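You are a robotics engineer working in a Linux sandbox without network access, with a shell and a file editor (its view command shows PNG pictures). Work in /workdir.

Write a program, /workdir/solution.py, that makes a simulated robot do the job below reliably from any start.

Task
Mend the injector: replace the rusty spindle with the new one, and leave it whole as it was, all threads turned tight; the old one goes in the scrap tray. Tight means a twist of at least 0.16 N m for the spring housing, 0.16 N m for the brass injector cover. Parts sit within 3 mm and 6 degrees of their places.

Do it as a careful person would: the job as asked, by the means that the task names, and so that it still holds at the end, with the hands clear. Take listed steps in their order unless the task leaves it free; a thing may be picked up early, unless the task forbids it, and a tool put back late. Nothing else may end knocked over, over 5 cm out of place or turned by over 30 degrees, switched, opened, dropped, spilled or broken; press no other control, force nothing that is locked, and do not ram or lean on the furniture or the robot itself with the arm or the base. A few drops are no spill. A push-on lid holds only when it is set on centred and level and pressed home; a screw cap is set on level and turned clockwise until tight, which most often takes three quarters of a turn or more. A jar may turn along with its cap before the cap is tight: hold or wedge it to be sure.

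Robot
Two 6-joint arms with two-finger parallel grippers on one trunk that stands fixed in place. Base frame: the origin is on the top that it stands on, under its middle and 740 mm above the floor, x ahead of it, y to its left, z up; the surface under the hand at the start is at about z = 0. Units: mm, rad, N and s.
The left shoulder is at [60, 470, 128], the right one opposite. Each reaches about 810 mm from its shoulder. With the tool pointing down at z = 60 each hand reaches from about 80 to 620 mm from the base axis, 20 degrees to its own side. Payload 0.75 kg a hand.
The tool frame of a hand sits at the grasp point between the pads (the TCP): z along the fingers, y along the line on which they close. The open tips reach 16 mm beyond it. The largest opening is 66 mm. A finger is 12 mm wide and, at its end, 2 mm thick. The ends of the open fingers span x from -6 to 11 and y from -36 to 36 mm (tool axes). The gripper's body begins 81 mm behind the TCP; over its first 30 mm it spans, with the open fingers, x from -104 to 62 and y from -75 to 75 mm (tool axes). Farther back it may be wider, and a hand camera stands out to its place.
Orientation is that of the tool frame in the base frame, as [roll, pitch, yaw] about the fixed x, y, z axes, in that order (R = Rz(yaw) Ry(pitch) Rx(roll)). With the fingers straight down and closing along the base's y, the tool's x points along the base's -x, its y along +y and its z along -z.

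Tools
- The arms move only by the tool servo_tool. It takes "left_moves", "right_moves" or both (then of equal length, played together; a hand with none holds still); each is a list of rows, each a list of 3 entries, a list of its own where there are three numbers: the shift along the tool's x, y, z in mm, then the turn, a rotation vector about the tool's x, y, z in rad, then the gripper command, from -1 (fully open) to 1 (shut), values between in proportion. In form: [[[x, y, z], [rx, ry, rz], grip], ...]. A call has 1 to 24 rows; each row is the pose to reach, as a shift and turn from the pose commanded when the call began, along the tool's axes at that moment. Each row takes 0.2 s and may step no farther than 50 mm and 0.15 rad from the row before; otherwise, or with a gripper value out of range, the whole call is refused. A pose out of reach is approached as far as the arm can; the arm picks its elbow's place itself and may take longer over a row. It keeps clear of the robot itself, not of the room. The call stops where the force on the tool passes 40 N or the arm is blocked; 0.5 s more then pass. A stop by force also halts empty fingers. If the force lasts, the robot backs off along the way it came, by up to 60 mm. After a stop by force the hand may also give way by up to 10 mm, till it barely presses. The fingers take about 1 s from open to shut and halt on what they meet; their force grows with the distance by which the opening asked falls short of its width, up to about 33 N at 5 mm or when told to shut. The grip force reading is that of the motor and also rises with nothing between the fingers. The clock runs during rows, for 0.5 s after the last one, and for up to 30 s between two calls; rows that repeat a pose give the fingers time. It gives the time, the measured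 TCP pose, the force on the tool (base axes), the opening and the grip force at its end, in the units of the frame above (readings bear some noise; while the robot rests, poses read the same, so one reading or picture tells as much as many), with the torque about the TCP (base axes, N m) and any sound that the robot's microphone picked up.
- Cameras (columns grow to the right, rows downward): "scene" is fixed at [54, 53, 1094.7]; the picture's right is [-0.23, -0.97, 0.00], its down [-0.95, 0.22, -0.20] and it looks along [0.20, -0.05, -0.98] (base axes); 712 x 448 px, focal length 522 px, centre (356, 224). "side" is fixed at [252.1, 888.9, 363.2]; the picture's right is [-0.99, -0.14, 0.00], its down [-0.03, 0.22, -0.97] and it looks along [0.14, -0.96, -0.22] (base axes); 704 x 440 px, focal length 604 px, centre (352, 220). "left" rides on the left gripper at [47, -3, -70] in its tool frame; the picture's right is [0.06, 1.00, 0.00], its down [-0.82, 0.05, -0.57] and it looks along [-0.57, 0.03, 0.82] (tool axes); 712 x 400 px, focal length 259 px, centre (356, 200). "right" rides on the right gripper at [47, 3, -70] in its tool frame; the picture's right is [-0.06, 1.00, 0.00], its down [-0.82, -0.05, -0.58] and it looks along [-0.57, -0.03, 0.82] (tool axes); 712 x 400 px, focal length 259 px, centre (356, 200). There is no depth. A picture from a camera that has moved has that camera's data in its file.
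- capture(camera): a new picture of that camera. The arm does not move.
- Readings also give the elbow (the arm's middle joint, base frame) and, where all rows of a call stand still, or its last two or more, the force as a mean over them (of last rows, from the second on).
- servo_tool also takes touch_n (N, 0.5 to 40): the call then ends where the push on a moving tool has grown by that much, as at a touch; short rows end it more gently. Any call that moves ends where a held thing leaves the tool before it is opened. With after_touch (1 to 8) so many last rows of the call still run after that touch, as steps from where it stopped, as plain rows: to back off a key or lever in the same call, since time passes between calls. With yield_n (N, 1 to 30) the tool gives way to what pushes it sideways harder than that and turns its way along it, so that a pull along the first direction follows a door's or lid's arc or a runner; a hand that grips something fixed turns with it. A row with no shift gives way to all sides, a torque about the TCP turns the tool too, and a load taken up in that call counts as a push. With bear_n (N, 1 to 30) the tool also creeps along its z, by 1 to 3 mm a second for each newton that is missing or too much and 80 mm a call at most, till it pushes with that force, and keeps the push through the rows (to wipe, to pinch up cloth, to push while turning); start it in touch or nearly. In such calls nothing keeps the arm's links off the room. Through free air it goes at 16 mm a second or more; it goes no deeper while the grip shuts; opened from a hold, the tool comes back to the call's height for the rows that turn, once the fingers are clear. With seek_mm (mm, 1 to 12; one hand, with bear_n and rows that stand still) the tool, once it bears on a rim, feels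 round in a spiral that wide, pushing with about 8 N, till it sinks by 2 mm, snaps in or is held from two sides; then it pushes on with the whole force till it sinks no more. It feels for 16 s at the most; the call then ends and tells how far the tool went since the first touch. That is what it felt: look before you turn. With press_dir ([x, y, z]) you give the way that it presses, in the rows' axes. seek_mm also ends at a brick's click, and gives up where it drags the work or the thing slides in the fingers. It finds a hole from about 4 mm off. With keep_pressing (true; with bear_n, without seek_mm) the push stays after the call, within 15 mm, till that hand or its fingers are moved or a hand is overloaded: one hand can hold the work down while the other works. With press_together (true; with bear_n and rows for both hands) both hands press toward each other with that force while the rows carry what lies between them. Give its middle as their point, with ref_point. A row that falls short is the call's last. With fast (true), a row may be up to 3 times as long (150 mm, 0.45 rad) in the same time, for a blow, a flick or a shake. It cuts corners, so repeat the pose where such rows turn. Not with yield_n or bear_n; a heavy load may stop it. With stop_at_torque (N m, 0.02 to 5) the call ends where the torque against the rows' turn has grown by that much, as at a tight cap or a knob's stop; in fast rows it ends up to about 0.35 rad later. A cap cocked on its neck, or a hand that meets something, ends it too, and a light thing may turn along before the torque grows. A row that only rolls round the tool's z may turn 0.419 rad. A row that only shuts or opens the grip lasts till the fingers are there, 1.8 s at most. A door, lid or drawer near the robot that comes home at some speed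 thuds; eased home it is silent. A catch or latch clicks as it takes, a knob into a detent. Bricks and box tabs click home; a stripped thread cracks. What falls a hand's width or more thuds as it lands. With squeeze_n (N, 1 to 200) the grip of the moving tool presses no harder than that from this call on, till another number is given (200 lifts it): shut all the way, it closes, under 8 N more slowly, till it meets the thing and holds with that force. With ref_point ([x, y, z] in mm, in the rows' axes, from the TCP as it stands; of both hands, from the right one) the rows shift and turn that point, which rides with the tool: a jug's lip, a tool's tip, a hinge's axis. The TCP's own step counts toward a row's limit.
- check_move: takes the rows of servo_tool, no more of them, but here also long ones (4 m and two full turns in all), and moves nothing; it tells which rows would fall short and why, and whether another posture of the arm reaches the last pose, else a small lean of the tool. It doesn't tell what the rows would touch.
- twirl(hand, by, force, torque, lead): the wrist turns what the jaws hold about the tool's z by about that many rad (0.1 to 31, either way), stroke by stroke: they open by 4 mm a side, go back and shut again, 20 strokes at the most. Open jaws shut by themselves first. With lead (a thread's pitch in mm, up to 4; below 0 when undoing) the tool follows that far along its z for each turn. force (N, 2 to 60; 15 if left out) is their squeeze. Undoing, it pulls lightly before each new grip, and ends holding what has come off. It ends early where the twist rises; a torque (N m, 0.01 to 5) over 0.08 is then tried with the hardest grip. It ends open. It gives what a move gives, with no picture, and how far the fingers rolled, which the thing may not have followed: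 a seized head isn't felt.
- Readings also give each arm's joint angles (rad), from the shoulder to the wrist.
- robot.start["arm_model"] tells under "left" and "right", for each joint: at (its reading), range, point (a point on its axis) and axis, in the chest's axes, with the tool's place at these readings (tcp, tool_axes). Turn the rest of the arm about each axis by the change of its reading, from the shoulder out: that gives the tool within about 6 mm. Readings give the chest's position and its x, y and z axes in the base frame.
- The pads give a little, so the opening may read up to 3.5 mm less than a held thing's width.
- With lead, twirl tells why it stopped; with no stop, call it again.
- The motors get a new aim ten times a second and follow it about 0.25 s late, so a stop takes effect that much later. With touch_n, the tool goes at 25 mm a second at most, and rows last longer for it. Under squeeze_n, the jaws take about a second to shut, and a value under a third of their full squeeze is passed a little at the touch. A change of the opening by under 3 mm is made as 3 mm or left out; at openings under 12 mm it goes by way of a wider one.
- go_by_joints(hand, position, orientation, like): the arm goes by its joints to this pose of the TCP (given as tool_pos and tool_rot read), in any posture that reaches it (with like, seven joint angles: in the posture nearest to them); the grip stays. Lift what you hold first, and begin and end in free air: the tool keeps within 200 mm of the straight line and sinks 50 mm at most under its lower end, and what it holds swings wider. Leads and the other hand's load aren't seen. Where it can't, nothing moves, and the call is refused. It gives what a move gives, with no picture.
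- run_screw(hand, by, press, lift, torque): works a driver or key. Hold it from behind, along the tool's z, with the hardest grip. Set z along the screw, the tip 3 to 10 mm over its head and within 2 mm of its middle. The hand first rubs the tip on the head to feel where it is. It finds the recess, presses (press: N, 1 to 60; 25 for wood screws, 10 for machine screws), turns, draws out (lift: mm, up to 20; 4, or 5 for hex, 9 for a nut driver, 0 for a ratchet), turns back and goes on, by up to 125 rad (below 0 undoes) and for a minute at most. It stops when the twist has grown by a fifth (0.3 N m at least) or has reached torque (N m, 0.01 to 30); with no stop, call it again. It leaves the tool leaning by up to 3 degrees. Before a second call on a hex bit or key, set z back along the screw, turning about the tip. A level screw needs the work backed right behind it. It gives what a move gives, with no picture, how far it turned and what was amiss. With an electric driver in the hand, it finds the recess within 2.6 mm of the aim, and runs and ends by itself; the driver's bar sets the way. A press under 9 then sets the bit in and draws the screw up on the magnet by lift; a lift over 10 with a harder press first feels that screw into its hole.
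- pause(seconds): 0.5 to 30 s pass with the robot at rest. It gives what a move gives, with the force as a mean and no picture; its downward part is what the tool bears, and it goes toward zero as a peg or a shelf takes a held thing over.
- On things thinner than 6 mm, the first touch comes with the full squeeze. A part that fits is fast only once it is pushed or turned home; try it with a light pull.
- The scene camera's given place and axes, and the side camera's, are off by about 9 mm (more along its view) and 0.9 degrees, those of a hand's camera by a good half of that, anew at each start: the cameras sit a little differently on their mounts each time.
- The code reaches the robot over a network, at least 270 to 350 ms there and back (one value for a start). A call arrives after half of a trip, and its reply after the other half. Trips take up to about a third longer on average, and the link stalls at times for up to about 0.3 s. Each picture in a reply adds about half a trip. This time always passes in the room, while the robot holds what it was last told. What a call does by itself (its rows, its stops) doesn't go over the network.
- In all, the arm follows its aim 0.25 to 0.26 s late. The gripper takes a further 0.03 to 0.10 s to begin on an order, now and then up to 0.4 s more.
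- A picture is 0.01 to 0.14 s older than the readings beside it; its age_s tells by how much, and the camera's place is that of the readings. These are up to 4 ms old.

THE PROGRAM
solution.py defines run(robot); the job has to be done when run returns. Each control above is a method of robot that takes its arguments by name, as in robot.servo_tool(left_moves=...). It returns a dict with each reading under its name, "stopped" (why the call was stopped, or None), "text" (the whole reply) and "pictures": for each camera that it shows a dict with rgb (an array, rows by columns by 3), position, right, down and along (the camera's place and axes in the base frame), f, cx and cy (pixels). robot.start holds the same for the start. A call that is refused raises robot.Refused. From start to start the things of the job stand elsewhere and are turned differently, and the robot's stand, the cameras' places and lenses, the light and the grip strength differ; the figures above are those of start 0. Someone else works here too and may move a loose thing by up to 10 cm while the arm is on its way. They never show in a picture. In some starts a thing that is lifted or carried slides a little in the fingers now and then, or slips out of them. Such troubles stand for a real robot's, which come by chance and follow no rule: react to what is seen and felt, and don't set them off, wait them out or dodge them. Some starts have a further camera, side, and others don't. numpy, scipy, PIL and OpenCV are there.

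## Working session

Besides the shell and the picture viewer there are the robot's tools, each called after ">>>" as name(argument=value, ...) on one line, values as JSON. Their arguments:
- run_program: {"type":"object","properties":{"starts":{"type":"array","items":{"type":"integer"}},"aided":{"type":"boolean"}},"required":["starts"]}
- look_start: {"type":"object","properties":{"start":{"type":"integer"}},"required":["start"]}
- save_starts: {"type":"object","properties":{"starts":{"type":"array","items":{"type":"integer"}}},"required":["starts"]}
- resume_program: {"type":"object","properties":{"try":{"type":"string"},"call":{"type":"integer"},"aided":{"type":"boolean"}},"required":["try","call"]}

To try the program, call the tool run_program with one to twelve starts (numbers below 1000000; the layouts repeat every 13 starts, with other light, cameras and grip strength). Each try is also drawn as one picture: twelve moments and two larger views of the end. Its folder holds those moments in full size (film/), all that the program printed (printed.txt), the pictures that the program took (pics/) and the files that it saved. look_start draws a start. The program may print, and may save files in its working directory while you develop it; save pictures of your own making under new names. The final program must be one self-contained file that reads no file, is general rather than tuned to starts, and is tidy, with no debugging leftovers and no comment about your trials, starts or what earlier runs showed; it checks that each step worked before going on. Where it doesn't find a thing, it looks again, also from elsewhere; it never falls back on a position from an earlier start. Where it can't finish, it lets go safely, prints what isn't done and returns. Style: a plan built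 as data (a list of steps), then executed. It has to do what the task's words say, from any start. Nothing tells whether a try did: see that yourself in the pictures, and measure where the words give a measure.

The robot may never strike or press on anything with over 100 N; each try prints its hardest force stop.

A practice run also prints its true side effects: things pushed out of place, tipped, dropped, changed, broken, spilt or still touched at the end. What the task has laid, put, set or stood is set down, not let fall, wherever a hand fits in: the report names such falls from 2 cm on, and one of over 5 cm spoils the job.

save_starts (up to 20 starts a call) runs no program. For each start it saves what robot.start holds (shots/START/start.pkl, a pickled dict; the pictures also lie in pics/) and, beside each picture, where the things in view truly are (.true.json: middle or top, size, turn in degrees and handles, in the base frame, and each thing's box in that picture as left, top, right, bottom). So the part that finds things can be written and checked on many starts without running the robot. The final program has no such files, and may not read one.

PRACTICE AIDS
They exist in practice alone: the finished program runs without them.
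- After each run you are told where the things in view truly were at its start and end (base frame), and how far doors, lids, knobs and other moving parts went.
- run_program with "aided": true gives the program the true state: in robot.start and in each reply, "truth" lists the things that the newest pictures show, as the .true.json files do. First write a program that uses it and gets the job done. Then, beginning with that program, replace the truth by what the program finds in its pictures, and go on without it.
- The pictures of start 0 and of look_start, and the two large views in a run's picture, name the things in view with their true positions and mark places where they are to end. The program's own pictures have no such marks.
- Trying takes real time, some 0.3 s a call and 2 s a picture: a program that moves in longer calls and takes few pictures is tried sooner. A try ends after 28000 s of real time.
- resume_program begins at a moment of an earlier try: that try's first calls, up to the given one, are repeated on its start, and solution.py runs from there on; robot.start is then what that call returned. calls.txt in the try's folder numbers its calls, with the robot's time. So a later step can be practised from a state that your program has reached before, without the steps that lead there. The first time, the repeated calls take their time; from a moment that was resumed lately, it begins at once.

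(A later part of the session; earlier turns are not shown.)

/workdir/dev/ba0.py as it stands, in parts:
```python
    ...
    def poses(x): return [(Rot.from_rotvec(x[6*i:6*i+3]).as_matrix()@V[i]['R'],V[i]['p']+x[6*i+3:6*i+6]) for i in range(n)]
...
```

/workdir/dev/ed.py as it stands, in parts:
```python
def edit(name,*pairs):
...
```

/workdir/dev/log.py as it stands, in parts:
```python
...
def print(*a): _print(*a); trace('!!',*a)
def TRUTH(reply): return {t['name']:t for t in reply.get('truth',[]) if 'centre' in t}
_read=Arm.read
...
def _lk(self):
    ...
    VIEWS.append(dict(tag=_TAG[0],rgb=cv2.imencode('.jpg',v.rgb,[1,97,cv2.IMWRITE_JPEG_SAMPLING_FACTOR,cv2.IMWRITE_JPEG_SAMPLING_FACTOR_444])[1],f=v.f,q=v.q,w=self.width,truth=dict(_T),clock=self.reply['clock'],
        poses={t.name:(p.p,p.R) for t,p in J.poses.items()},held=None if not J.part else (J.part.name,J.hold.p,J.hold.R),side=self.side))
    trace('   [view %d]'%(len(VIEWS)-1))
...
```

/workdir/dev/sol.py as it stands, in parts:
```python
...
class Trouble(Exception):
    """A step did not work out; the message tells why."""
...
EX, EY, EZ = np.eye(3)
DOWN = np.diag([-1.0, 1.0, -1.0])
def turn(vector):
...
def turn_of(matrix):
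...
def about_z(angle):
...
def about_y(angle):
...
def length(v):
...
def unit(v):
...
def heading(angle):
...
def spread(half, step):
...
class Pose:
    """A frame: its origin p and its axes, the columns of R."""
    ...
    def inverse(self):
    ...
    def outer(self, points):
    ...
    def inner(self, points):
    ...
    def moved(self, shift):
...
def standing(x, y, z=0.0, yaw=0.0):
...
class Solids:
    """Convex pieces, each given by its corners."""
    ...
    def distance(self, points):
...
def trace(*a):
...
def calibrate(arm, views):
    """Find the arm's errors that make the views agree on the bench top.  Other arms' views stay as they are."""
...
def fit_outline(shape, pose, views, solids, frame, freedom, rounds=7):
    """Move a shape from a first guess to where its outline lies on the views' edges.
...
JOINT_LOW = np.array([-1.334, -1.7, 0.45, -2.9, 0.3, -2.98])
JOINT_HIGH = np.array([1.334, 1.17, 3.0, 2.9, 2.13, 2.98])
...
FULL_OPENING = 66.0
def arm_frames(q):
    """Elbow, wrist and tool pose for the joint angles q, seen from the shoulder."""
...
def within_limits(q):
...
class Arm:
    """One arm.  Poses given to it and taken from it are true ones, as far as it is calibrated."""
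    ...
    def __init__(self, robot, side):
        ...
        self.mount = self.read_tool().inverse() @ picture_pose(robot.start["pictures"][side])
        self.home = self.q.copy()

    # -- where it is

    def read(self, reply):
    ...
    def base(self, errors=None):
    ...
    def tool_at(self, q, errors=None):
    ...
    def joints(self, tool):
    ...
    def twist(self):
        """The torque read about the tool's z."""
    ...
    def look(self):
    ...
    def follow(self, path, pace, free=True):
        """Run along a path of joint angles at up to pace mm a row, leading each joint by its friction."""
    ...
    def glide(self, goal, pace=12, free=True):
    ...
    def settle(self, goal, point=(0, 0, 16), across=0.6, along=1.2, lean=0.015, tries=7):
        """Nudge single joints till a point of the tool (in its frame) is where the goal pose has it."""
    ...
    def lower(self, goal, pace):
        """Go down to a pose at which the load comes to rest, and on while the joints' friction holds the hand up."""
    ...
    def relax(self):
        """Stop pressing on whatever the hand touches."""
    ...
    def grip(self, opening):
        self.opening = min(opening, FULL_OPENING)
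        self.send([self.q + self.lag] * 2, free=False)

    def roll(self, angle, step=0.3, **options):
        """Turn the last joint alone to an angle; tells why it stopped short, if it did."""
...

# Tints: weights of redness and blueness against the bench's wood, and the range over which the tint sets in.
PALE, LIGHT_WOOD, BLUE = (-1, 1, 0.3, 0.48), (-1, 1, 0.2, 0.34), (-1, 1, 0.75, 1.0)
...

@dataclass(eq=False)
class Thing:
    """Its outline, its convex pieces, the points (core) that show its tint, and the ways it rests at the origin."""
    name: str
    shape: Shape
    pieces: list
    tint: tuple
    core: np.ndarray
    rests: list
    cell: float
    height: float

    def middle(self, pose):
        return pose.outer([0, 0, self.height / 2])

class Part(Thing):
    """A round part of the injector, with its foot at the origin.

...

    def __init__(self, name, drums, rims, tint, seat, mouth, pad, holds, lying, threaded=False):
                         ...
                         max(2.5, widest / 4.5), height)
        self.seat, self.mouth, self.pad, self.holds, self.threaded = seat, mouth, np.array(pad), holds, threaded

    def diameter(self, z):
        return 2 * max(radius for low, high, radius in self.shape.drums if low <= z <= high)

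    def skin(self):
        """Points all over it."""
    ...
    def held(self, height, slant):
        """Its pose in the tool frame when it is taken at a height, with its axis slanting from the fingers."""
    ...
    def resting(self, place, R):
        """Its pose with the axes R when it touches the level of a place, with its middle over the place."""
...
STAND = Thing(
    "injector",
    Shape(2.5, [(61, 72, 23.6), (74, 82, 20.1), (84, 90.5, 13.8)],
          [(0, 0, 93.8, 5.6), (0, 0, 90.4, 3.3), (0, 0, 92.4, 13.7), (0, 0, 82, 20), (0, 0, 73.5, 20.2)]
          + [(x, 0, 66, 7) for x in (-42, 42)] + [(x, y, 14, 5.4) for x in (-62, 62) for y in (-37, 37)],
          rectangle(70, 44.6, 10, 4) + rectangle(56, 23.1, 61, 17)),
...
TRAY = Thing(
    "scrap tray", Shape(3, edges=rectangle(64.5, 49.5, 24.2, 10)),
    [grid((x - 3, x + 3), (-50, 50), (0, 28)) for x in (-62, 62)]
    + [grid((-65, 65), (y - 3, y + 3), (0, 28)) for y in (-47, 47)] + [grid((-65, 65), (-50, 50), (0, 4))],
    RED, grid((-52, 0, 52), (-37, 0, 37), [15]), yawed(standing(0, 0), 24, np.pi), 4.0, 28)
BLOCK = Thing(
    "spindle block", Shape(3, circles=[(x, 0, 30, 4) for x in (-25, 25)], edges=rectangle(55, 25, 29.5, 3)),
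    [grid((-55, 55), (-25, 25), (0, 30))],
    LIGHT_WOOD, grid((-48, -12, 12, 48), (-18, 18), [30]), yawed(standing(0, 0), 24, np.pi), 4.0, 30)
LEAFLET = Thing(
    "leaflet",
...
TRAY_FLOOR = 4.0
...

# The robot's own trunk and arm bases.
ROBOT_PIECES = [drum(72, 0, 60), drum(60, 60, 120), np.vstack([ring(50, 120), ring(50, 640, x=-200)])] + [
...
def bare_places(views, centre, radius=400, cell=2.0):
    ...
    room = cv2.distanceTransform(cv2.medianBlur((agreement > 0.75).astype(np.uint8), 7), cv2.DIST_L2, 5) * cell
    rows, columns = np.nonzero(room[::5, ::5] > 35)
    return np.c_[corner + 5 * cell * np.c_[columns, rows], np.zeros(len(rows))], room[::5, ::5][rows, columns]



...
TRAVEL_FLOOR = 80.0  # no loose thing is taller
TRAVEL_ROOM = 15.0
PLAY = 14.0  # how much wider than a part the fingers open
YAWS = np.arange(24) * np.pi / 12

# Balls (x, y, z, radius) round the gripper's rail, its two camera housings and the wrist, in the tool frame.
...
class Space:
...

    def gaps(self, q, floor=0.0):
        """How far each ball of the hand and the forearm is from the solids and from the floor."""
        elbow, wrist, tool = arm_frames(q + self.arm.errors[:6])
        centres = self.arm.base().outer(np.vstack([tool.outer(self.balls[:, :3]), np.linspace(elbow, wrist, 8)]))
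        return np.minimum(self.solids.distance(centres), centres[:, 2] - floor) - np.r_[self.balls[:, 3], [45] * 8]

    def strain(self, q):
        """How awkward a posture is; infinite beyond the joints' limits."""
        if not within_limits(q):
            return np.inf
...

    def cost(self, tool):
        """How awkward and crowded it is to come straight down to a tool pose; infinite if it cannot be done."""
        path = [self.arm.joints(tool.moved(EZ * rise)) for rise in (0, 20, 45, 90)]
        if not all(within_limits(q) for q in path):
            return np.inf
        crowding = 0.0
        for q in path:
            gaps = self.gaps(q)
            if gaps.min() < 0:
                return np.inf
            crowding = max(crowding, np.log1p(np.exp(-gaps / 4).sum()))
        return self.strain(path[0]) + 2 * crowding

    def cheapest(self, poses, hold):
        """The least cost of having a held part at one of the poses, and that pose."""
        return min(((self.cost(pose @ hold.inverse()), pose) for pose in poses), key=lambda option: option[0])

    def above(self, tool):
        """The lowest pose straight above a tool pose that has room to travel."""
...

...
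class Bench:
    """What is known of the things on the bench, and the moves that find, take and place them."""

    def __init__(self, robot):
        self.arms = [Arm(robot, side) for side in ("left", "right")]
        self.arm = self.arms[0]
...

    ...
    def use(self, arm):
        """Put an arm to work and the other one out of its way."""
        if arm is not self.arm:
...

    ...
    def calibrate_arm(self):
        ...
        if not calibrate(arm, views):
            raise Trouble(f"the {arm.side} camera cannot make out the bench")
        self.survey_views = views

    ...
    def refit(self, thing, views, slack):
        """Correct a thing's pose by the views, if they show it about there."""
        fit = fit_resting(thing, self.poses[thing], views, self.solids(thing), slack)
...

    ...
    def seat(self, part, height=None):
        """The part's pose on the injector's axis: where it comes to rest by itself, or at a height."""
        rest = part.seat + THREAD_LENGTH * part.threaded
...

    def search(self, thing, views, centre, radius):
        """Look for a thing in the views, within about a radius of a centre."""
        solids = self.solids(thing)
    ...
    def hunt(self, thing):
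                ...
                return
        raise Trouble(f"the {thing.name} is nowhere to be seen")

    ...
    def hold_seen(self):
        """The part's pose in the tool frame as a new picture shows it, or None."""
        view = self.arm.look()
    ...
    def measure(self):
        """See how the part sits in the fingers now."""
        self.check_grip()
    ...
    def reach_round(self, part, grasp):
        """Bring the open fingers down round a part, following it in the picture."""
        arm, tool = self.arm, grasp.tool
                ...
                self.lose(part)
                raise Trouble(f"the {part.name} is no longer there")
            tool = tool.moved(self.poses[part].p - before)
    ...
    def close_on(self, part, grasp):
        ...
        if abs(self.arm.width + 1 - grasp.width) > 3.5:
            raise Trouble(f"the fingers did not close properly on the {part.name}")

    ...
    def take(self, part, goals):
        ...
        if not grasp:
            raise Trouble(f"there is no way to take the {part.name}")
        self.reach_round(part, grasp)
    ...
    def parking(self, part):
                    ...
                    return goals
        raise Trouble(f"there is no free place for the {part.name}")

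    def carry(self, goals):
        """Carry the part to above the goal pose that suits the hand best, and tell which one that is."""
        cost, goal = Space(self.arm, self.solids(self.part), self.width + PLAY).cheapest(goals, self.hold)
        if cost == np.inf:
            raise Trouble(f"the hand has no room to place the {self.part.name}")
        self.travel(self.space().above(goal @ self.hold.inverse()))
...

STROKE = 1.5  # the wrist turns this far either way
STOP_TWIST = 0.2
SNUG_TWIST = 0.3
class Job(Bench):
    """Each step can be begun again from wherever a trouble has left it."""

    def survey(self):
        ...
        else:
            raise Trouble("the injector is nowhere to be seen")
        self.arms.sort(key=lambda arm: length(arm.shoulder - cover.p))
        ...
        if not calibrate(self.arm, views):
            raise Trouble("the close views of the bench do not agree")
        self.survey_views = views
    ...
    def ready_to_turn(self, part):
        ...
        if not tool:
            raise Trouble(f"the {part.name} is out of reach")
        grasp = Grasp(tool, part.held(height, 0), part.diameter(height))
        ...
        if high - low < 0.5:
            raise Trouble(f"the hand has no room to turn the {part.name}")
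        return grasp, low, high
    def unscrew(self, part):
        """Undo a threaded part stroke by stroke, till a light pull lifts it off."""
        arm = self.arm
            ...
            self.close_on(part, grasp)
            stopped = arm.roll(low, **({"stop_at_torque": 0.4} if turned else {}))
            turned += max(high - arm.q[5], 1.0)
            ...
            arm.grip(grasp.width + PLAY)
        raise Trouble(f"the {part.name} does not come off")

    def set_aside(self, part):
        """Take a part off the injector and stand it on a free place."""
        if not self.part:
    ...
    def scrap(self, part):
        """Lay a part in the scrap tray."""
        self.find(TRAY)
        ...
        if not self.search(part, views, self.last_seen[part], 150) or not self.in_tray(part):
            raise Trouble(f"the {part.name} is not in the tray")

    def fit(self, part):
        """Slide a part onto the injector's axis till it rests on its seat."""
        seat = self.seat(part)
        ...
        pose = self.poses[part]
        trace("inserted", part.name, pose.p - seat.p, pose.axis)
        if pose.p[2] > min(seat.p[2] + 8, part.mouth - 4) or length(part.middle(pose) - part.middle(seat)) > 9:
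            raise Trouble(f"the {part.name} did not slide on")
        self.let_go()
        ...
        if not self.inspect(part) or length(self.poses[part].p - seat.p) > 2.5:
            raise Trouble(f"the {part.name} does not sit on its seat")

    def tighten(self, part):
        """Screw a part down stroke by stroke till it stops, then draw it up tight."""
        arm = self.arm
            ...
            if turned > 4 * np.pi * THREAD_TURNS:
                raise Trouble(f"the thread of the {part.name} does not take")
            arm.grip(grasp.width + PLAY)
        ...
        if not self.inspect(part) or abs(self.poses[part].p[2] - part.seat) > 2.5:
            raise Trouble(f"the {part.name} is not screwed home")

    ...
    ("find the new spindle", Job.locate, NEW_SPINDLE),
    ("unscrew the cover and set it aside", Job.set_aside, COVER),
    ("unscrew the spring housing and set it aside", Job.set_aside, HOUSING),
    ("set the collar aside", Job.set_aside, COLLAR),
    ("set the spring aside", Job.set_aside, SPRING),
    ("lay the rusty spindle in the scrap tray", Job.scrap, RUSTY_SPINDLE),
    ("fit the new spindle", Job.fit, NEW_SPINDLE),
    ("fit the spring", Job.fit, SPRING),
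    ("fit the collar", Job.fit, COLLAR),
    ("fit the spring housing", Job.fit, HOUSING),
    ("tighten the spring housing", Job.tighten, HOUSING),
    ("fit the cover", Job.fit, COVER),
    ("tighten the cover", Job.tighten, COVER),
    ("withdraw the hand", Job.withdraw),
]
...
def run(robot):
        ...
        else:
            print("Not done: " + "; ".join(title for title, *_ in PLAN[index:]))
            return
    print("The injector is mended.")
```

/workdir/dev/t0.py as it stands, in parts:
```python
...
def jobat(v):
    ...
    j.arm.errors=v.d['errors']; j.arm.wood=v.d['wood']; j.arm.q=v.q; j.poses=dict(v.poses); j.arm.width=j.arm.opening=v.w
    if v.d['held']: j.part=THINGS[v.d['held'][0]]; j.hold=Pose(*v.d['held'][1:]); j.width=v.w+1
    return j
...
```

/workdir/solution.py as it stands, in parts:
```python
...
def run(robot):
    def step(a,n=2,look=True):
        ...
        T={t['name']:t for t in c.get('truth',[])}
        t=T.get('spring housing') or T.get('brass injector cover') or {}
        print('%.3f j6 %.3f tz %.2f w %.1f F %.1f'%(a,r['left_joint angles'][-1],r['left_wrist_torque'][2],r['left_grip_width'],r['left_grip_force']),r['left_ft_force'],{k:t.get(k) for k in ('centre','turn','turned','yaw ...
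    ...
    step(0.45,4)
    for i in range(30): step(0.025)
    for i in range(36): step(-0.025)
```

```bash
cd /workdir; cut -c1-170 runs/019_start1/printed.txt | head -48
```

```text
0.000 j6 1.494 tz 0.01 w 35.0 F 32.9 [-0.3, -0.9, 0.1] {'centre': [240.0, 200.0, 116.0], 'yaw': -9.0} None []
{'name': 'spring housing', 'centre': [240.0, 200.0, 116.0], 'size': [36.0, 36.0, 64.0], 'yaw': -9.0, 'tilt': 0, 'foot_top_z': [84.0, 148.0]}
0.450 j6 1.058 tz 0.11 w 35.0 F 33.2 [0.1, -2.2, 0.1] {'centre': [240.0, 200.0, 116.0], 'yaw': -34.0} None []
0.025 j6 1.031 tz 0.09 w 35.0 F 33.2 [0.7, -4.0, -0.1] {'centre': [240.0, 200.0, 116.0], 'yaw': -36.0} None []
0.025 j6 1.009 tz 0.10 w 35.0 F 33.4 [-0.8, -1.8, 0.0] {'centre': [240.0, 200.0, 116.0], 'yaw': -37.0} None []
0.025 j6 0.983 tz 0.14 w 35.0 F 32.9 [-0.8, -1.3, -0.1] {'centre': [240.0, 200.0, 116.0], 'yaw': -39.0} None []
0.025 j6 0.958 tz 0.14 w 35.0 F 33.1 [-1.1, -0.8, 0.0] {'centre': [240.0, 200.0, 116.0], 'yaw': -40.0} None []
0.025 j6 0.935 tz 0.13 w 35.0 F 33.3 [1.3, -3.1, 0.3] {'centre': [240.0, 200.0, 116.0], 'yaw': -41.0} None []
0.025 j6 0.911 tz 0.14 w 35.0 F 33.2 [1.5, -4.0, -0.2] {'centre': [240.0, 200.0, 116.0], 'yaw': -43.0} None []
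0.025 j6 0.885 tz 0.20 w 35.0 F 33.4 [0.9, -3.5, 0.5] {'centre': [240.0, 200.0, 116.0], 'yaw': -44.0} None []
0.025 j6 0.860 tz 0.22 w 35.0 F 33.6 [0.8, -4.0, -0.1] {'centre': [240.0, 200.0, 116.0], 'yaw': -45.0} None []
0.025 j6 0.838 tz 0.19 w 35.0 F 33.0 [1.0, -4.2, 1.0] {'centre': [240.0, 200.0, 116.0], 'yaw': -47.0} None []
0.025 j6 0.817 tz 0.22 w 35.0 F 33.0 [1.0, -4.1, -0.2] {'centre': [240.0, 200.0, 116.0], 'yaw': -48.0} None []
0.025 j6 0.791 tz 0.25 w 35.0 F 33.2 [0.4, -5.3, 0.2] {'centre': [240.0, 200.0, 116.0], 'yaw': -49.0} None []
0.025 j6 0.768 tz 0.30 w 35.0 F 33.3 [1.6, -4.7, -0.3] {'centre': [240.0, 200.0, 116.0], 'yaw': -51.0} None []
0.025 j6 0.742 tz 0.24 w 35.0 F 33.1 [0.5, -2.6, 0.0] {'centre': [240.0, 200.0, 116.0], 'yaw': -52.0} None []
0.025 j6 0.719 tz 0.19 w 35.0 F 33.0 [-0.3, 0.5, -0.2] {'centre': [240.0, 200.0, 116.0], 'yaw': -52.0} None []
0.025 j6 0.688 tz 0.14 w 34.9 F 33.6 [-0.6, -1.9, 0.1] {'centre': [240.0, 200.0, 116.0], 'yaw': -52.0} None []
0.025 j6 0.667 tz 0.25 w 34.7 F 33.1 [0.1, -4.2, 0.7] {'centre': [240.0, 200.0, 116.0], 'yaw': -52.0} None []
0.025 j6 0.644 tz 0.28 w 34.7 F 32.2 [0.6, -3.9, 0.6] {'centre': [240.0, 200.0, 116.0], 'yaw': -53.0} None []
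0.025 j6 0.623 tz 0.28 w 34.7 F 33.5 [1.5, -4.1, -0.4] {'centre': [240.0, 200.0, 116.0], 'yaw': -54.0} None []
0.025 j6 0.597 tz 0.31 w 34.7 F 33.4 [-0.7, -2.1, 0.8] {'centre': [240.0, 200.0, 116.0], 'yaw': -55.0} None []
0.025 j6 0.572 tz 0.32 w 34.7 F 33.4 [-0.4, -1.9, 0.4] {'centre': [240.0, 200.0, 116.0], 'yaw': -57.0} None []
0.025 j6 0.545 tz 0.35 w 34.7 F 32.9 [1.8, -3.9, 0.0] {'centre': [240.0, 200.0, 116.0], 'yaw': -58.0} None []
0.025 j6 0.517 tz 0.28 w 34.7 F 32.9 [1.4, -4.8, 0.3] {'centre': [240.0, 200.0, 116.0], 'yaw': -59.0} None []
0.025 j6 0.494 tz 0.34 w 34.7 F 33.7 [0.3, -4.2, 0.4] {'centre': [240.0, 200.0, 116.0], 'yaw': -61.0} None []
0.025 j6 0.476 tz 0.38 w 34.7 F 33.0 [-1.1, -2.2, 0.0] {'centre': [240.0, 200.0, 116.0], 'yaw': -61.0} None []
0.025 j6 0.454 tz 0.47 w 34.7 F 32.9 [0.0, -4.1, 0.0] {'centre': [240.0, 200.0, 116.0], 'yaw': -61.0} None []
0.025 j6 0.443 tz 0.55 w 34.7 F 33.1 [-0.8, -0.6, 0.4] {'centre': [240.0, 200.0, 116.0], 'yaw': -61.0} None []
0.025 j6 0.417 tz 0.63 w 34.7 F 33.0 [-3.6, 0.9, 1.5] {'centre': [240.0, 200.0, 116.0], 'yaw': -61.0} None []
0.025 j6 0.396 tz 0.67 w 34.9 F 32.9 [-2.6, 1.2, 0.9] {'centre': [240.0, 200.0, 116.0], 'yaw': -61.0} None []
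0.025 j6 0.372 tz 0.58 w 35.0 F 33.5 [-3.2, 1.8, 1.4] {'centre': [240.0, 200.0, 116.0], 'yaw': -61.0} None []
0.025 j6 0.340 tz 0.53 w 35.0 F 33.0 [-3.5, 2.0, -0.9] {'centre': [240.0, 200.0, 116.0], 'yaw': -61.0} None []
-0.025 j6 0.340 tz 0.29 w 35.0 F 33.7 [-3.6, 2.5, -0.5] {'centre': [240.0, 200.0, 116.0], 'yaw': -61.0} None []
-0.025 j6 0.347 tz -0.04 w 35.0 F 33.3 [-0.2, 1.0, 0.1] {'centre': [240.0, 200.0, 116.0], 'yaw': -61.0} None []
-0.025 j6 0.351 tz -0.27 w 35.0 F 33.0 [-2.5, 2.4, 1.3] {'centre': [240.0, 200.0, 116.0], 'yaw': -61.0} None []
-0.025 j6 0.375 tz -0.26 w 34.9 F 33.0 [-3.2, 1.6, -0.7] {'centre': [240.0, 200.0, 116.0], 'yaw': -61.0} None []
-0.025 j6 0.408 tz -0.19 w 34.7 F 33.2 [-2.9, 2.9, -0.2] {'centre': [240.0, 200.0, 116.0], 'yaw': -61.0} None []
-0.025 j6 0.426 tz -0.26 w 34.7 F 33.1 [-1.9, -0.2, 0.0] {'centre': [240.0, 200.0, 116.0], 'yaw': -61.0} None []
-0.025 j6 0.445 tz -0.27 w 34.7 F 32.8 [-1.6, -0.2, 1.3] {'centre': [240.0, 200.0, 116.0], 'yaw': -61.0} None []
-0.025 j6 0.466 tz -0.35 w 34.7 F 32.9 [-1.8, -1.1, 0.1] {'centre': [240.0, 200.0, 116.0], 'yaw': -61.0} None []
-0.025 j6 0.497 tz -0.35 w 34.7 F 33.2 [-1.9, 0.6, -0.6] {'centre': [240.0, 200.0, 116.0], 'yaw': -59.0} None []
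-0.025 j6 0.524 tz -0.29 w 34.7 F 33.1 [-0.7, -0.7, -0.3] {'centre': [240.0, 200.0, 116.0], 'yaw': -58.0} None []
-0.025 j6 0.546 tz -0.32 w 34.7 F 32.9 [-1.8, 1.0, 0.0] {'centre': [240.0, 200.0, 116.0], 'yaw': -57.0} None []
-0.025 j6 0.571 tz -0.33 w 34.7 F 33.2 [-2.3, -1.4, 0.2] {'centre': [240.0, 200.0, 116.0], 'yaw': -55.0} None []
-0.025 j6 0.595 tz -0.30 w 34.7 F 33.4 [-0.5, -1.0, 0.5] {'centre': [240.0, 200.0, 116.0], 'yaw': -54.0} None []
-0.025 j6 0.620 tz -0.30 w 34.7 F 32.6 [-0.6, -1.2, 0.4] {'centre': [240.0, 200.0, 116.0], 'yaw': -52.0} None []
-0.025 j6 0.649 tz -0.26 w 34.7 F 33.3 [-0.2, -1.8, -0.4] {'centre': [240.0, 200.0, 116.0], 'yaw': -51.0} None []
```

```bash
cd /workdir; sed -i "s/T.get('spring housing') or T.get('brass injector cover')/T.get('brass injector cover')/; s/range(30)/range(34)/; s/range(36)/range(10)/" solution.py; cat solution.py | tail -5
```

```text
        return t
    print(step(0))
    step(0.45,4)
    for i in range(34): step(0.025)
    for i in range(10): step(-0.025)
```

>>> resume_program(try="018_start1", call=623, aided=true)

```text
start 1: the program ran to its end; ended at 1408 s after 92 calls; force stops 0; side effects: inj cover is still touched; picture: runs/020_start1/film.png
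truly, at the start (base frame, mm): new spindle middle [268.0, 126.0, 38.0], turned -62.0 degrees; brass injector cover middle [240.0, 200.0, 114.0], turned -90.0 degrees; scrap tray top [330.0, -20.0, 4.0], turned -90.0 degrees; leaflet middle [450.0, 304.0, 133.0], turned -76.0 degrees; wax tin middle [627.0, -411.0, 23.0], turned -83.0 degrees
truly, at the end (base frame, mm): spring housing middle [240.0, 200.0, 116.0], turned -51.0 degrees; brass injector cover middle [240.0, 200.0, 114.0], turned -51.0 degrees; rusty spindle middle [329.0, -13.0, 14.0], turned 162.0 degrees; scrap tray top [330.0, -20.0, 4.0], turned -90.0 degrees; leaflet middle [450.0, 304.0, 133.0], turned -76.0 degrees; spindle block middle [210.0, 0.0, 15.0], turned -90.0 degrees; scrap tray middle [330.0, -20.0, 14.0], turned -90.0 degrees
 {'centre': [240.0, 200.0, 114.0], 'yaw': -62.0} None []
0.025 j6 0.499 tz 0.27 w 46.9 F 31.5 [-1.5, 1.8, 0.4] {'centre': [240.0, 200.0, 114.0], 'yaw': -62.0} None []
0.025 j6 0.476 tz 0.25 w 46.7 F 30.1 [-2.0, 4.9, -0.2] {'centre': [240.0, 200.0, 114.0], 'yaw': -62.0} None []
0.025 j6 0.469 tz 0.45 w 46.7 F 30.5 [-2.4, 2.2, 0.3] {'centre': [240.0, 200.0, 114.0], 'yaw': -62.0} None []
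0.025 j6 0.457 tz 0.68 w 46.7 F 30.1 [-1.7, 0.8, -0.6] {'centre': [240.0, 200.0, 114.0], 'yaw': -62.0} None []
0.025 j6 0.433 tz 0.79 w 46.7 F 31.1 [-1.0, 0.1, -0.3] {'centre': [240.0, 200.0, 114.0], 'yaw': -62.0} None []
0.025 j6 0.412 tz 0.80 w 46.9 F 31.2 [-1.8, -0.8, 1.6] {'centre': [240.0, 200.0, 114.0], 'yaw': -62.0} None []
0.025 j6 0.382 tz 0.74 w 47.0 F 32.3 [-1.1, -0.4, 1.7] {'centre': [240.0, 200.0, 114.0], 'yaw': -62.0} None []
0.025 j6 0.354 tz 0.66 w 47.2 F 31.9 [-1.1, 0.0, -0.1] {'centre': [240.0, 200.0, 114.0], 'yaw': -62.0} None []
0.025 j6 0.332 tz 0.65 w 47.4 F 32.6 [0.5, 1.8, 0.6] {'centre': [240.0, 200.0, 114.0], 'yaw': -62.0} None []
0.025 j6 0.302 tz 0.60 w 47.4 F 32.3 [-1.6, 1.9, -0.6] {'centre': [240.0, 200.0, 114.0], 'yaw': -62.0} None []
0.025 j6 0.272 tz 0.56 w 47.4 F 33.2 [0.5, -1.7, 1.7] {'centre': [240.0, 200.0, 114.0], 'yaw': -62.0} None []
0.025 j6 0.243 tz 0.52 w 47.4 F 32.8 [-0.1, -1.0, -0.6] {'centre': [240.0, 200.0, 114.0], 'yaw': -62.0} None []
-0.025 j6 0.243 tz 0.25 w 47.4 F 33.3 [0.8, -2.8, 5.0] {'centre': [240.0, 200.0, 114.0], 'yaw': -62.0} None []
-0.025 j6 0.243 tz -0.11 w 47.4 F 32.6 [1.4, -0.9, 0.3] {'centre': [240.0, 200.0, 114.0], 'yaw': -62.0} None []
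-0.025 j6 0.253 tz -0.31 w 47.4 F 32.6 [1.4, -0.2, 0.0] {'centre': [240.0, 200.0, 114.0], 'yaw': -62.0} None []
-0.025 j6 0.278 tz -0.35 w 47.4 F 33.0 [1.9, 0.3, 0.1] {'centre': [240.0, 200.0, 114.0], 'yaw': -60.0} None []
-0.025 j6 0.305 tz -0.30 w 47.4 F 33.0 [2.2, 0.6, -0.1] {'centre': [240.0, 200.0, 114.0], 'yaw': -59.0} None []
-0.025 j6 0.332 tz -0.30 w 47.4 F 33.1 [3.5, -0.5, 1.4] {'centre': [240.0, 200.0, 114.0], 'yaw': -57.0} None []
-0.025 j6 0.354 tz -0.32 w 47.4 F 32.7 [1.7, 1.8, -0.2] {'centre': [240.0, 200.0, 114.0], 'yaw': -56.0} None []
-0.025 j6 0.382 tz -0.34 w 47.4 F 32.6 [0.7, 1.4, 0.3] {'centre': [240.0, 200.0, 114.0], 'yaw': -54.0} None []
-0.025 j6 0.405 tz -0.30 w 47.4 F 32.0 [1.3, 0.0, 0.2] {'centre': [240.0, 200.0, 114.0], 'yaw': -53.0} None []
-0.025 j6 0.436 tz -0.30 w 47.4 F 33.2 [0.6, 4.5, 0.1] {'centre': [240.0, 200.0, 114.0], 'yaw': -51.0} None []
```

```bash
cd /workdir; cut -c1-170 runs/020_start1/printed.txt | head -48
```

```text
0.000 j6 1.496 tz 0.03 w 47.4 F 32.8 [-2.6, 4.1, 3.2] {'centre': [240.0, 200.0, 114.0], 'yaw': -10.0} None []
{'name': 'brass injector cover', 'centre': [240.0, 200.0, 114.0], 'size': [48.0, 48.0, 80.0], 'yaw': -10.0, 'tilt': 0, 'foot_top_z': [74.0, 154.0]}
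0.450 j6 1.059 tz 0.10 w 47.4 F 32.7 [-2.1, 1.0, 2.4] {'centre': [240.0, 200.0, 114.0], 'yaw': -35.0} None []
0.025 j6 1.037 tz 0.09 w 47.4 F 32.9 [-2.7, 5.5, -0.4] {'centre': [240.0, 200.0, 114.0], 'yaw': -36.0} None []
0.025 j6 1.014 tz 0.12 w 47.4 F 32.9 [-2.8, 2.9, 0.2] {'centre': [240.0, 200.0, 114.0], 'yaw': -38.0} None []
0.025 j6 0.991 tz 0.11 w 47.4 F 31.9 [-4.0, 5.1, -0.5] {'centre': [240.0, 200.0, 114.0], 'yaw': -39.0} None []
0.025 j6 0.963 tz 0.14 w 47.4 F 32.9 [-1.2, 2.4, 1.3] {'centre': [240.0, 200.0, 114.0], 'yaw': -41.0} None []
0.025 j6 0.942 tz 0.18 w 47.4 F 32.9 [-1.1, 2.5, 1.0] {'centre': [240.0, 200.0, 114.0], 'yaw': -42.0} None []
0.025 j6 0.925 tz 0.13 w 47.4 F 32.8 [-1.5, 2.3, 1.6] {'centre': [240.0, 200.0, 114.0], 'yaw': -43.0} None []
0.025 j6 0.897 tz 0.18 w 47.4 F 32.5 [-1.4, 1.3, 1.0] {'centre': [240.0, 200.0, 114.0], 'yaw': -44.0} None []
0.025 j6 0.874 tz 0.21 w 47.4 F 33.0 [-1.2, 2.2, 1.6] {'centre': [240.0, 200.0, 114.0], 'yaw': -46.0} None []
0.025 j6 0.850 tz 0.23 w 47.4 F 33.1 [-2.5, 1.8, 2.0] {'centre': [240.0, 200.0, 114.0], 'yaw': -47.0} None []
0.025 j6 0.826 tz 0.23 w 47.4 F 32.6 [-1.7, 1.2, 0.0] {'centre': [240.0, 200.0, 114.0], 'yaw': -48.0} None []
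0.025 j6 0.803 tz 0.30 w 47.4 F 32.3 [-0.4, -0.5, 2.8] {'centre': [240.0, 200.0, 114.0], 'yaw': -50.0} None []
0.025 j6 0.775 tz 0.32 w 47.4 F 33.3 [-1.8, 1.0, 1.3] {'centre': [240.0, 200.0, 114.0], 'yaw': -51.0} None []
0.025 j6 0.747 tz 0.27 w 47.4 F 32.6 [-1.1, 1.3, 1.5] {'centre': [240.0, 200.0, 114.0], 'yaw': -53.0} None []
0.025 j6 0.730 tz 0.30 w 47.4 F 32.5 [-1.7, 2.9, -0.2] {'centre': [240.0, 200.0, 114.0], 'yaw': -54.0} None []
0.025 j6 0.703 tz 0.30 w 47.4 F 32.5 [-1.5, 1.8, 0.7] {'centre': [240.0, 200.0, 114.0], 'yaw': -55.0} None []
0.025 j6 0.681 tz 0.37 w 47.4 F 33.3 [0.0, 2.1, 2.0] {'centre': [240.0, 200.0, 114.0], 'yaw': -56.0} None []
0.025 j6 0.654 tz 0.30 w 47.4 F 32.2 [-1.8, 2.4, 0.9] {'centre': [240.0, 200.0, 114.0], 'yaw': -58.0} None []
0.025 j6 0.635 tz 0.33 w 47.4 F 32.7 [-1.5, 1.2, 1.3] {'centre': [240.0, 200.0, 114.0], 'yaw': -59.0} None []
0.025 j6 0.602 tz 0.35 w 47.4 F 31.8 [-1.3, 2.0, 1.2] {'centre': [240.0, 200.0, 114.0], 'yaw': -61.0} None []
0.025 j6 0.586 tz 0.37 w 47.4 F 32.3 [-0.2, -0.2, 3.7] {'centre': [240.0, 200.0, 114.0], 'yaw': -62.0} None []
0.025 j6 0.559 tz 0.32 w 47.2 F 32.0 [-0.8, 2.9, 0.8] {'centre': [240.0, 200.0, 114.0], 'yaw': -62.0} None []
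0.025 j6 0.525 tz 0.25 w 47.0 F 32.1 [-1.0, 1.8, -1.0] {'centre': [240.0, 200.0, 114.0], 'yaw': -62.0} None []
0.025 j6 0.499 tz 0.27 w 46.9 F 31.5 [-1.5, 1.8, 0.4] {'centre': [240.0, 200.0, 114.0], 'yaw': -62.0} None []
0.025 j6 0.476 tz 0.25 w 46.7 F 30.1 [-2.0, 4.9, -0.2] {'centre': [240.0, 200.0, 114.0], 'yaw': -62.0} None []
0.025 j6 0.469 tz 0.45 w 46.7 F 30.5 [-2.4, 2.2, 0.3] {'centre': [240.0, 200.0, 114.0], 'yaw': -62.0} None []
0.025 j6 0.457 tz 0.68 w 46.7 F 30.1 [-1.7, 0.8, -0.6] {'centre': [240.0, 200.0, 114.0], 'yaw': -62.0} None []
0.025 j6 0.433 tz 0.79 w 46.7 F 31.1 [-1.0, 0.1, -0.3] {'centre': [240.0, 200.0, 114.0], 'yaw': -62.0} None []
0.025 j6 0.412 tz 0.80 w 46.9 F 31.2 [-1.8, -0.8, 1.6] {'centre': [240.0, 200.0, 114.0], 'yaw': -62.0} None []
0.025 j6 0.382 tz 0.74 w 47.0 F 32.3 [-1.1, -0.4, 1.7] {'centre': [240.0, 200.0, 114.0], 'yaw': -62.0} None []
0.025 j6 0.354 tz 0.66 w 47.2 F 31.9 [-1.1, 0.0, -0.1] {'centre': [240.0, 200.0, 114.0], 'yaw': -62.0} None []
0.025 j6 0.332 tz 0.65 w 47.4 F 32.6 [0.5, 1.8, 0.6] {'centre': [240.0, 200.0, 114.0], 'yaw': -62.0} None []
0.025 j6 0.302 tz 0.60 w 47.4 F 32.3 [-1.6, 1.9, -0.6] {'centre': [240.0, 200.0, 114.0], 'yaw': -62.0} None []
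0.025 j6 0.272 tz 0.56 w 47.4 F 33.2 [0.5, -1.7, 1.7] {'centre': [240.0, 200.0, 114.0], 'yaw': -62.0} None []
0.025 j6 0.243 tz 0.52 w 47.4 F 32.8 [-0.1, -1.0, -0.6] {'centre': [240.0, 200.0, 114.0], 'yaw': -62.0} None []
-0.025 j6 0.243 tz 0.25 w 47.4 F 33.3 [0.8, -2.8, 5.0] {'centre': [240.0, 200.0, 114.0], 'yaw': -62.0} None []
-0.025 j6 0.243 tz -0.11 w 47.4 F 32.6 [1.4, -0.9, 0.3] {'centre': [240.0, 200.0, 114.0], 'yaw': -62.0} None []
-0.025 j6 0.253 tz -0.31 w 47.4 F 32.6 [1.4, -0.2, 0.0] {'centre': [240.0, 200.0, 114.0], 'yaw': -62.0} None []
-0.025 j6 0.278 tz -0.35 w 47.4 F 33.0 [1.9, 0.3, 0.1] {'centre': [240.0, 200.0, 114.0], 'yaw': -60.0} None []
-0.025 j6 0.305 tz -0.30 w 47.4 F 33.0 [2.2, 0.6, -0.1] {'centre': [240.0, 200.0, 114.0], 'yaw': -59.0} None []
-0.025 j6 0.332 tz -0.30 w 47.4 F 33.1 [3.5, -0.5, 1.4] {'centre': [240.0, 200.0, 114.0], 'yaw': -57.0} None []
-0.025 j6 0.354 tz -0.32 w 47.4 F 32.7 [1.7, 1.8, -0.2] {'centre': [240.0, 200.0, 114.0], 'yaw': -56.0} None []
-0.025 j6 0.382 tz -0.34 w 47.4 F 32.6 [0.7, 1.4, 0.3] {'centre': [240.0, 200.0, 114.0], 'yaw': -54.0} None []
-0.025 j6 0.405 tz -0.30 w 47.4 F 32.0 [1.3, 0.0, 0.2] {'centre': [240.0, 200.0, 114.0], 'yaw': -53.0} None []
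-0.025 j6 0.436 tz -0.30 w 47.4 F 33.2 [0.6, 4.5, 0.1] {'centre': [240.0, 200.0, 114.0], 'yaw': -51.0} None []
```

```bash
cd /workdir; cp -r src src_v1; cd dev; cat > e_tmp.py <<'EOF'
from ed import edit
edit('40_things.py',
"class Part(Thing):",
'''@dataclass(eq=False)
class Grip:
    """A way to hold a part: its pose in the tool frame, its width between the fingers, and how ill it is liked."""
    hold: Pose
    width: float
    handicap: float = 0.0

    @property
    def opening(self):
        return min(self.width + PLAY, FULL_OPENING)


class Part(Thing):''',
"""        self.seat, self.mouth, self.pad, self.holds, self.threaded = seat, mouth, np.array(pad), holds, threaded
""","""        self.seat, self.mouth, self.pad, self.holds, self.threaded = seat, mouth, np.array(pad), holds, threaded
        self.stands_firm = drums[0][2] > widest / 2
        self.grips = sorted((Grip(self.held(z, slant), self.diameter(z), 2 * rank + 4 * abs(slant) + (slant > 0))
                             for rank, z in enumerate(holds) for slant in spread(1.8, 0.15)),
                            key=lambda grip: grip.handicap)
""",
"# Tints: weights","PLAY = 14.0  # how much wider than a part the fingers open\n\n# Tints: weights",
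"# The robot's own trunk","INJECTOR_PARTS = (RUSTY_SPINDLE, SPRING, COLLAR, HOUSING, COVER)\n\n# The robot's own trunk")
edit('30_arm.py',"        self.home = self.q.copy()\n","        self.home = self.q.copy()\n        self.shunned = []\n",
"""        self.opening = min(opening, FULL_OPENING)
""","""        self.opening = min(opening, FULL_OPENING)
""")
edit('50_find.py',"room[::5, ::5] > 35","room[::5, ::5] > 25")
edit('60_space.py',"PLAY = 14.0  # how much wider than a part the fingers open\n","",
("    def gaps(self, q","    def strain"),
'''    def gaps(self, q, floor=0.0):
        """How far each ball of the hand and the arm is from the solids and from the floor."""
        elbow, wrist, tool = arm_frames(q + self.arm.errors[:6])
        links = np.vstack([0.65 * elbow, 0.82 * elbow, np.linspace(elbow, wrist, 8)])
        centres = self.arm.base().outer(np.vstack([tool.outer(self.balls[:, :3]), links]))
        radii = np.r_[self.balls[:, 3], [45] * len(links)]
        return np.minimum(self.solids.distance(centres), centres[:, 2] - floor) - radii

''',
("    def cost(self, tool):","    def above("),
'''    def cost(self, tool):
        """How awkward and crowded it is to come straight down to a tool pose; infinite if it cannot be done."""
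        strain = crowding = 0.0
        for rise in (0, 20, 45, 90):
            q = self.arm.joints(tool.moved(EZ * rise))
            gaps = self.gaps(q) if within_limits(q) else np.array([-1])
            if gaps.min() < 0:
                return np.inf
            strain = strain or self.strain(q)
            crowding = max(crowding, np.log1p(np.exp(-gaps / 4).sum()))
        troubles = sum(1 + (length(turn_of(tool.R @ other.R.T)) < 0.5)
                       for other in self.arm.shunned if length(tool.p - other.p) < 20)
        return strain + 2 * crowding + 2 * troubles

''',
("    def strain(self, q):","    def cost("),
'''    @staticmethod
    def strain(q):
        """How awkward a posture is."""
        tightness = np.maximum(0.3 - np.minimum(q - JOINT_LOW, JOINT_HIGH - q), 0).sum()
        return 5 * tightness + abs(q[3]) + 0.5 * abs(q[5]) + 3 * max(0.8 - q[4], 0)

''')
s=open('/workdir/src/60_space.py').read().rstrip('\n')+'''


class Station:
    """The poses that a part may have at one end of a move, and what they cost an arm with each grip.

    A part is brought to within a slack of its pose; the last of the way is felt."""

    def __init__(self, arm, solids, poses, slack=0.0):
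        self.arm, self.solids, self.poses, self.slack = arm, solids, poses, slack
        self.known = {}

    def costs(self, grip):
        if grip not in self.known:
            space, tool = Space(self.arm, self.solids, grip.opening), grip.hold.inverse()
            self.known[grip] = [space.cost(pose.moved(self.slack * EZ) @ tool) for pose in self.poses]
        return self.known[grip]

    def cost(self, grip):
        return min(self.costs(grip))

    def pose(self, grip):
        return self.poses[np.argmin(self.costs(grip))]


def best_grip(grips, first, second):
    """The least cost of moving a part between two stations, and the grip for that (None if there is none)."""
    least, best = np.inf, None
    for grip in grips:
        if grip.handicap < least and grip.handicap + first.cost(grip) < least:
            cost = grip.handicap + first.cost(grip) + second.cost(grip)
            if cost < least:
                least, best = cost, grip
    return least, best
'''
open('/workdir/src/60_space.py','w').write(s)
EOF
python3 e_tmp.py
cat > ../src/70_bench.py <<'EOF'


# ---------------------------------------------------------------- seeing and handling

# Joint angles of the left arm from which its camera sees the bench; the right arm mirrors them.
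FAN = [(-0.25, -0.3, 1.55, 0, 1.9, 0), (-0.7, -0.6, 1.75, 0, 2.0, 0), (-1.28, -0.35, 1.6, 0, 2.1, 0),
       (-1.3, -0.1, 1.35, 0, 1.9, -0.9), (-1.25, 0.25, 0.9, 0.3, 1.85, -1.3), (-1.3, 0.35, 0.7, 0, 2.1, 0),
       (-0.95, 0.3, 0.8, 0, 2.0, 0.8), (-0.8, 0.1, 1.1, -0.15, 1.6, 1.9), (-0.45, -0.1, 1.35, 0.3, 1.65, 1.6),
       (-0.8, -0.2, 1.45, 0, 2.1, 0), (-0.65, -0.3, 1.3, -0.4, 2.1, -0.3)]
FAN_HEIGHT = 320.0


class Bench:
    """What is known of the things on the bench, and the moves that find, take and place them.

    arms[0] is the arm that works on the injector; arm is the one in use.  part is what that one holds, grip
    tells how, and bias is the error in depth that its camera makes on the held part."""

    def __init__(self, robot):
        self.arms = [Arm(robot, side) for side in ("left", "right")]
        self.arm = self.arms[0]
        self.poses = {}
        self.last_seen = {}
        self.ruled_out = []
        self.survey_views = []
        self.bare = self.aim = None
        self.part = self.grip = self.bias = None

    def solids(self, *without):
        return Solids(ROBOT_PIECES + [pose.outer(piece) for thing, pose in self.poses.items()
                                      if thing not in without for piece in thing.pieces])

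    def seat(self, part, height=None):
        """The part's pose on the injector's axis: where it comes to rest by itself, or at a height."""
        rest = part.seat + THREAD_LENGTH * part.threaded
        return standing(*self.poses[STAND].p[:2], rest if height is None else height)

    def on_injector(self, thing):
        foot = self.poses[thing].p
        return length(foot[:2] - self.poses[STAND].p[:2]) < 8 and foot[2] > 50

    # -- moving

    def space(self):
        load = self.grip.hold.outer(self.part.skin()) if self.part else ()
        return Space(self.arm, self.solids(self.part), max(self.arm.width, self.arm.opening), load)

    def rise(self):
        for _ in range(3):
            goal = self.space().above(self.arm.tool)
            if goal.p[2] < self.arm.tool.p[2] + 1:
                break
            self.arm.glide(goal.moved(EZ * (6 if self.part else 2)), 8)

    def travel(self, goal):
        self.rise()
        self.arm.follow(self.space().route(goal), 20 if self.part else 32)

    def open_wide(self):
        if not self.part and self.arm.opening < FULL_OPENING:
            self.rise()
            self.arm.grip(FULL_OPENING)

    def go_home(self):
        self.open_wide()
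        self.travel(self.arm.tool_at(self.arm.home))

    def use(self, arm):
        """Put an arm to work and the other one out of its way."""
        if arm is not self.arm:
            self.go_home()
            self.arm = arm
        if arm.wood is None:
            arm.glide(arm.tool.moved(EZ * max(FAN_HEIGHT - arm.tool.p[2], 1)), 25)
            views = self.survey_views + self.fan()
            if not calibrate(arm, views):
                raise Trouble(f"the {arm.side} camera cannot make out the bench")
            self.survey_views = views

    # -- looking

    def fan(self):
        self.open_wide()
        mirror = np.sign(self.arm.shoulder[1]) ** np.array([1, 0, 0, 1, 0, 1])
        views = []
        for q in FAN:
            self.travel(self.arm.tool_at(q * mirror))
            views.append(self.arm.look())
        return views

    def look_around(self, target, height, count, lean_cost=500):
        self.open_wide()
        tools = self.space().viewpoints(target, height, count, lean_cost)
        views = []
        for tool in tools[::-1] if self.arm.q[5] > 0 else tools:
            self.travel(tool)
            views.append(self.arm.look())
        return views

    def refit(self, thing, views, slack):
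        """Correct a thing's pose by the views, if they show it about there."""
        fit = fit_resting(thing, self.poses[thing], views, self.solids(thing), slack)
        trace("refit", thing.name, fit.pose.p, fit.pose.p - self.poses[thing].p, fit.support, fit.extent)
        if fit.support > SEEN:
            self.poses[thing] = fit.pose
        return fit.support > SEEN

    def lose(self, thing):
        self.last_seen[thing] = thing.middle(self.poses.pop(thing))

    def search(self, thing, views, centre, radius):
        """Look for a thing in the views, within about a radius of a centre."""
        if not views:
            return False
        solids = self.solids(thing)
        guesses = [pose for pose in tinted_poses(thing, thing.rests, views, solids, centre, radius)
                   if all(length(thing.middle(pose) - place) > 8 for place in self.ruled_out)]
        if thing in self.last_seen and isinstance(thing, Part):
            guesses.append(self.seat(thing))
            for holder in filter(self.poses.get, LEDGES):
                places = self.poses[holder].outer(LEDGES[holder])
                guesses += edged_poses(thing, views, self.solids(thing, holder), places)
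        pose = best_of(thing, guesses, views, solids)
        if pose:
            self.poses[thing] = pose
        return pose is not None

    def find(self, thing):
        """Unless its place is known, look for a thing ever farther from where it was last seen."""
        if thing in self.poses:
            return
        centre = np.r_[self.last_seen.get(thing, self.poses[STAND].p)[:2], 0]
        views = self.look_around(centre, 170, 4, 100)
        if self.search(thing, views, centre, 250):
            return
        for yaw in YAWS[::4]:
            views += self.look_around(centre + 150 * heading(yaw), 170, 2, 200)
        if self.search(thing, views, centre, 380):
            return
        for arm in [self.arm] if self.part else self.arms:
            self.use(arm)
            if self.search(thing, self.fan(), centre, 650):
                return
        raise Trouble(f"the {thing.name} is nowhere to be seen")

    def notice(self, views):
        """Follow the loose things that the views show to have been moved."""
        for thing, pose in list(self.poses.items()):
            if thing not in (STAND, self.part) and not self.on_injector(thing):
                fit = fit_resting(thing, pose, views, self.solids(thing), 2, rounds=3)
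                trace("notice", thing.name, fit.support, fit.extent)
                if fit.extent > 100 and fit.support < SEEN - 0.1:
                    self.search(thing, views, thing.middle(pose), 140 + thing.height)

    def inspect(self, thing):
        """Make sure from close by that a thing is where it is thought to be; gives the views."""
        pose = self.poses[thing]
        top = pose.outer(np.vstack(thing.pieces)).max(0)[2]
        views = self.look_around(np.r_[thing.middle(pose)[:2], top], max(top + 22, TRAVEL_FLOOR + 20), 3)
        if not views or not self.refit(thing, views, 3):
            self.lose(thing)
            if not self.search(thing, views, self.last_seen[thing], 220):
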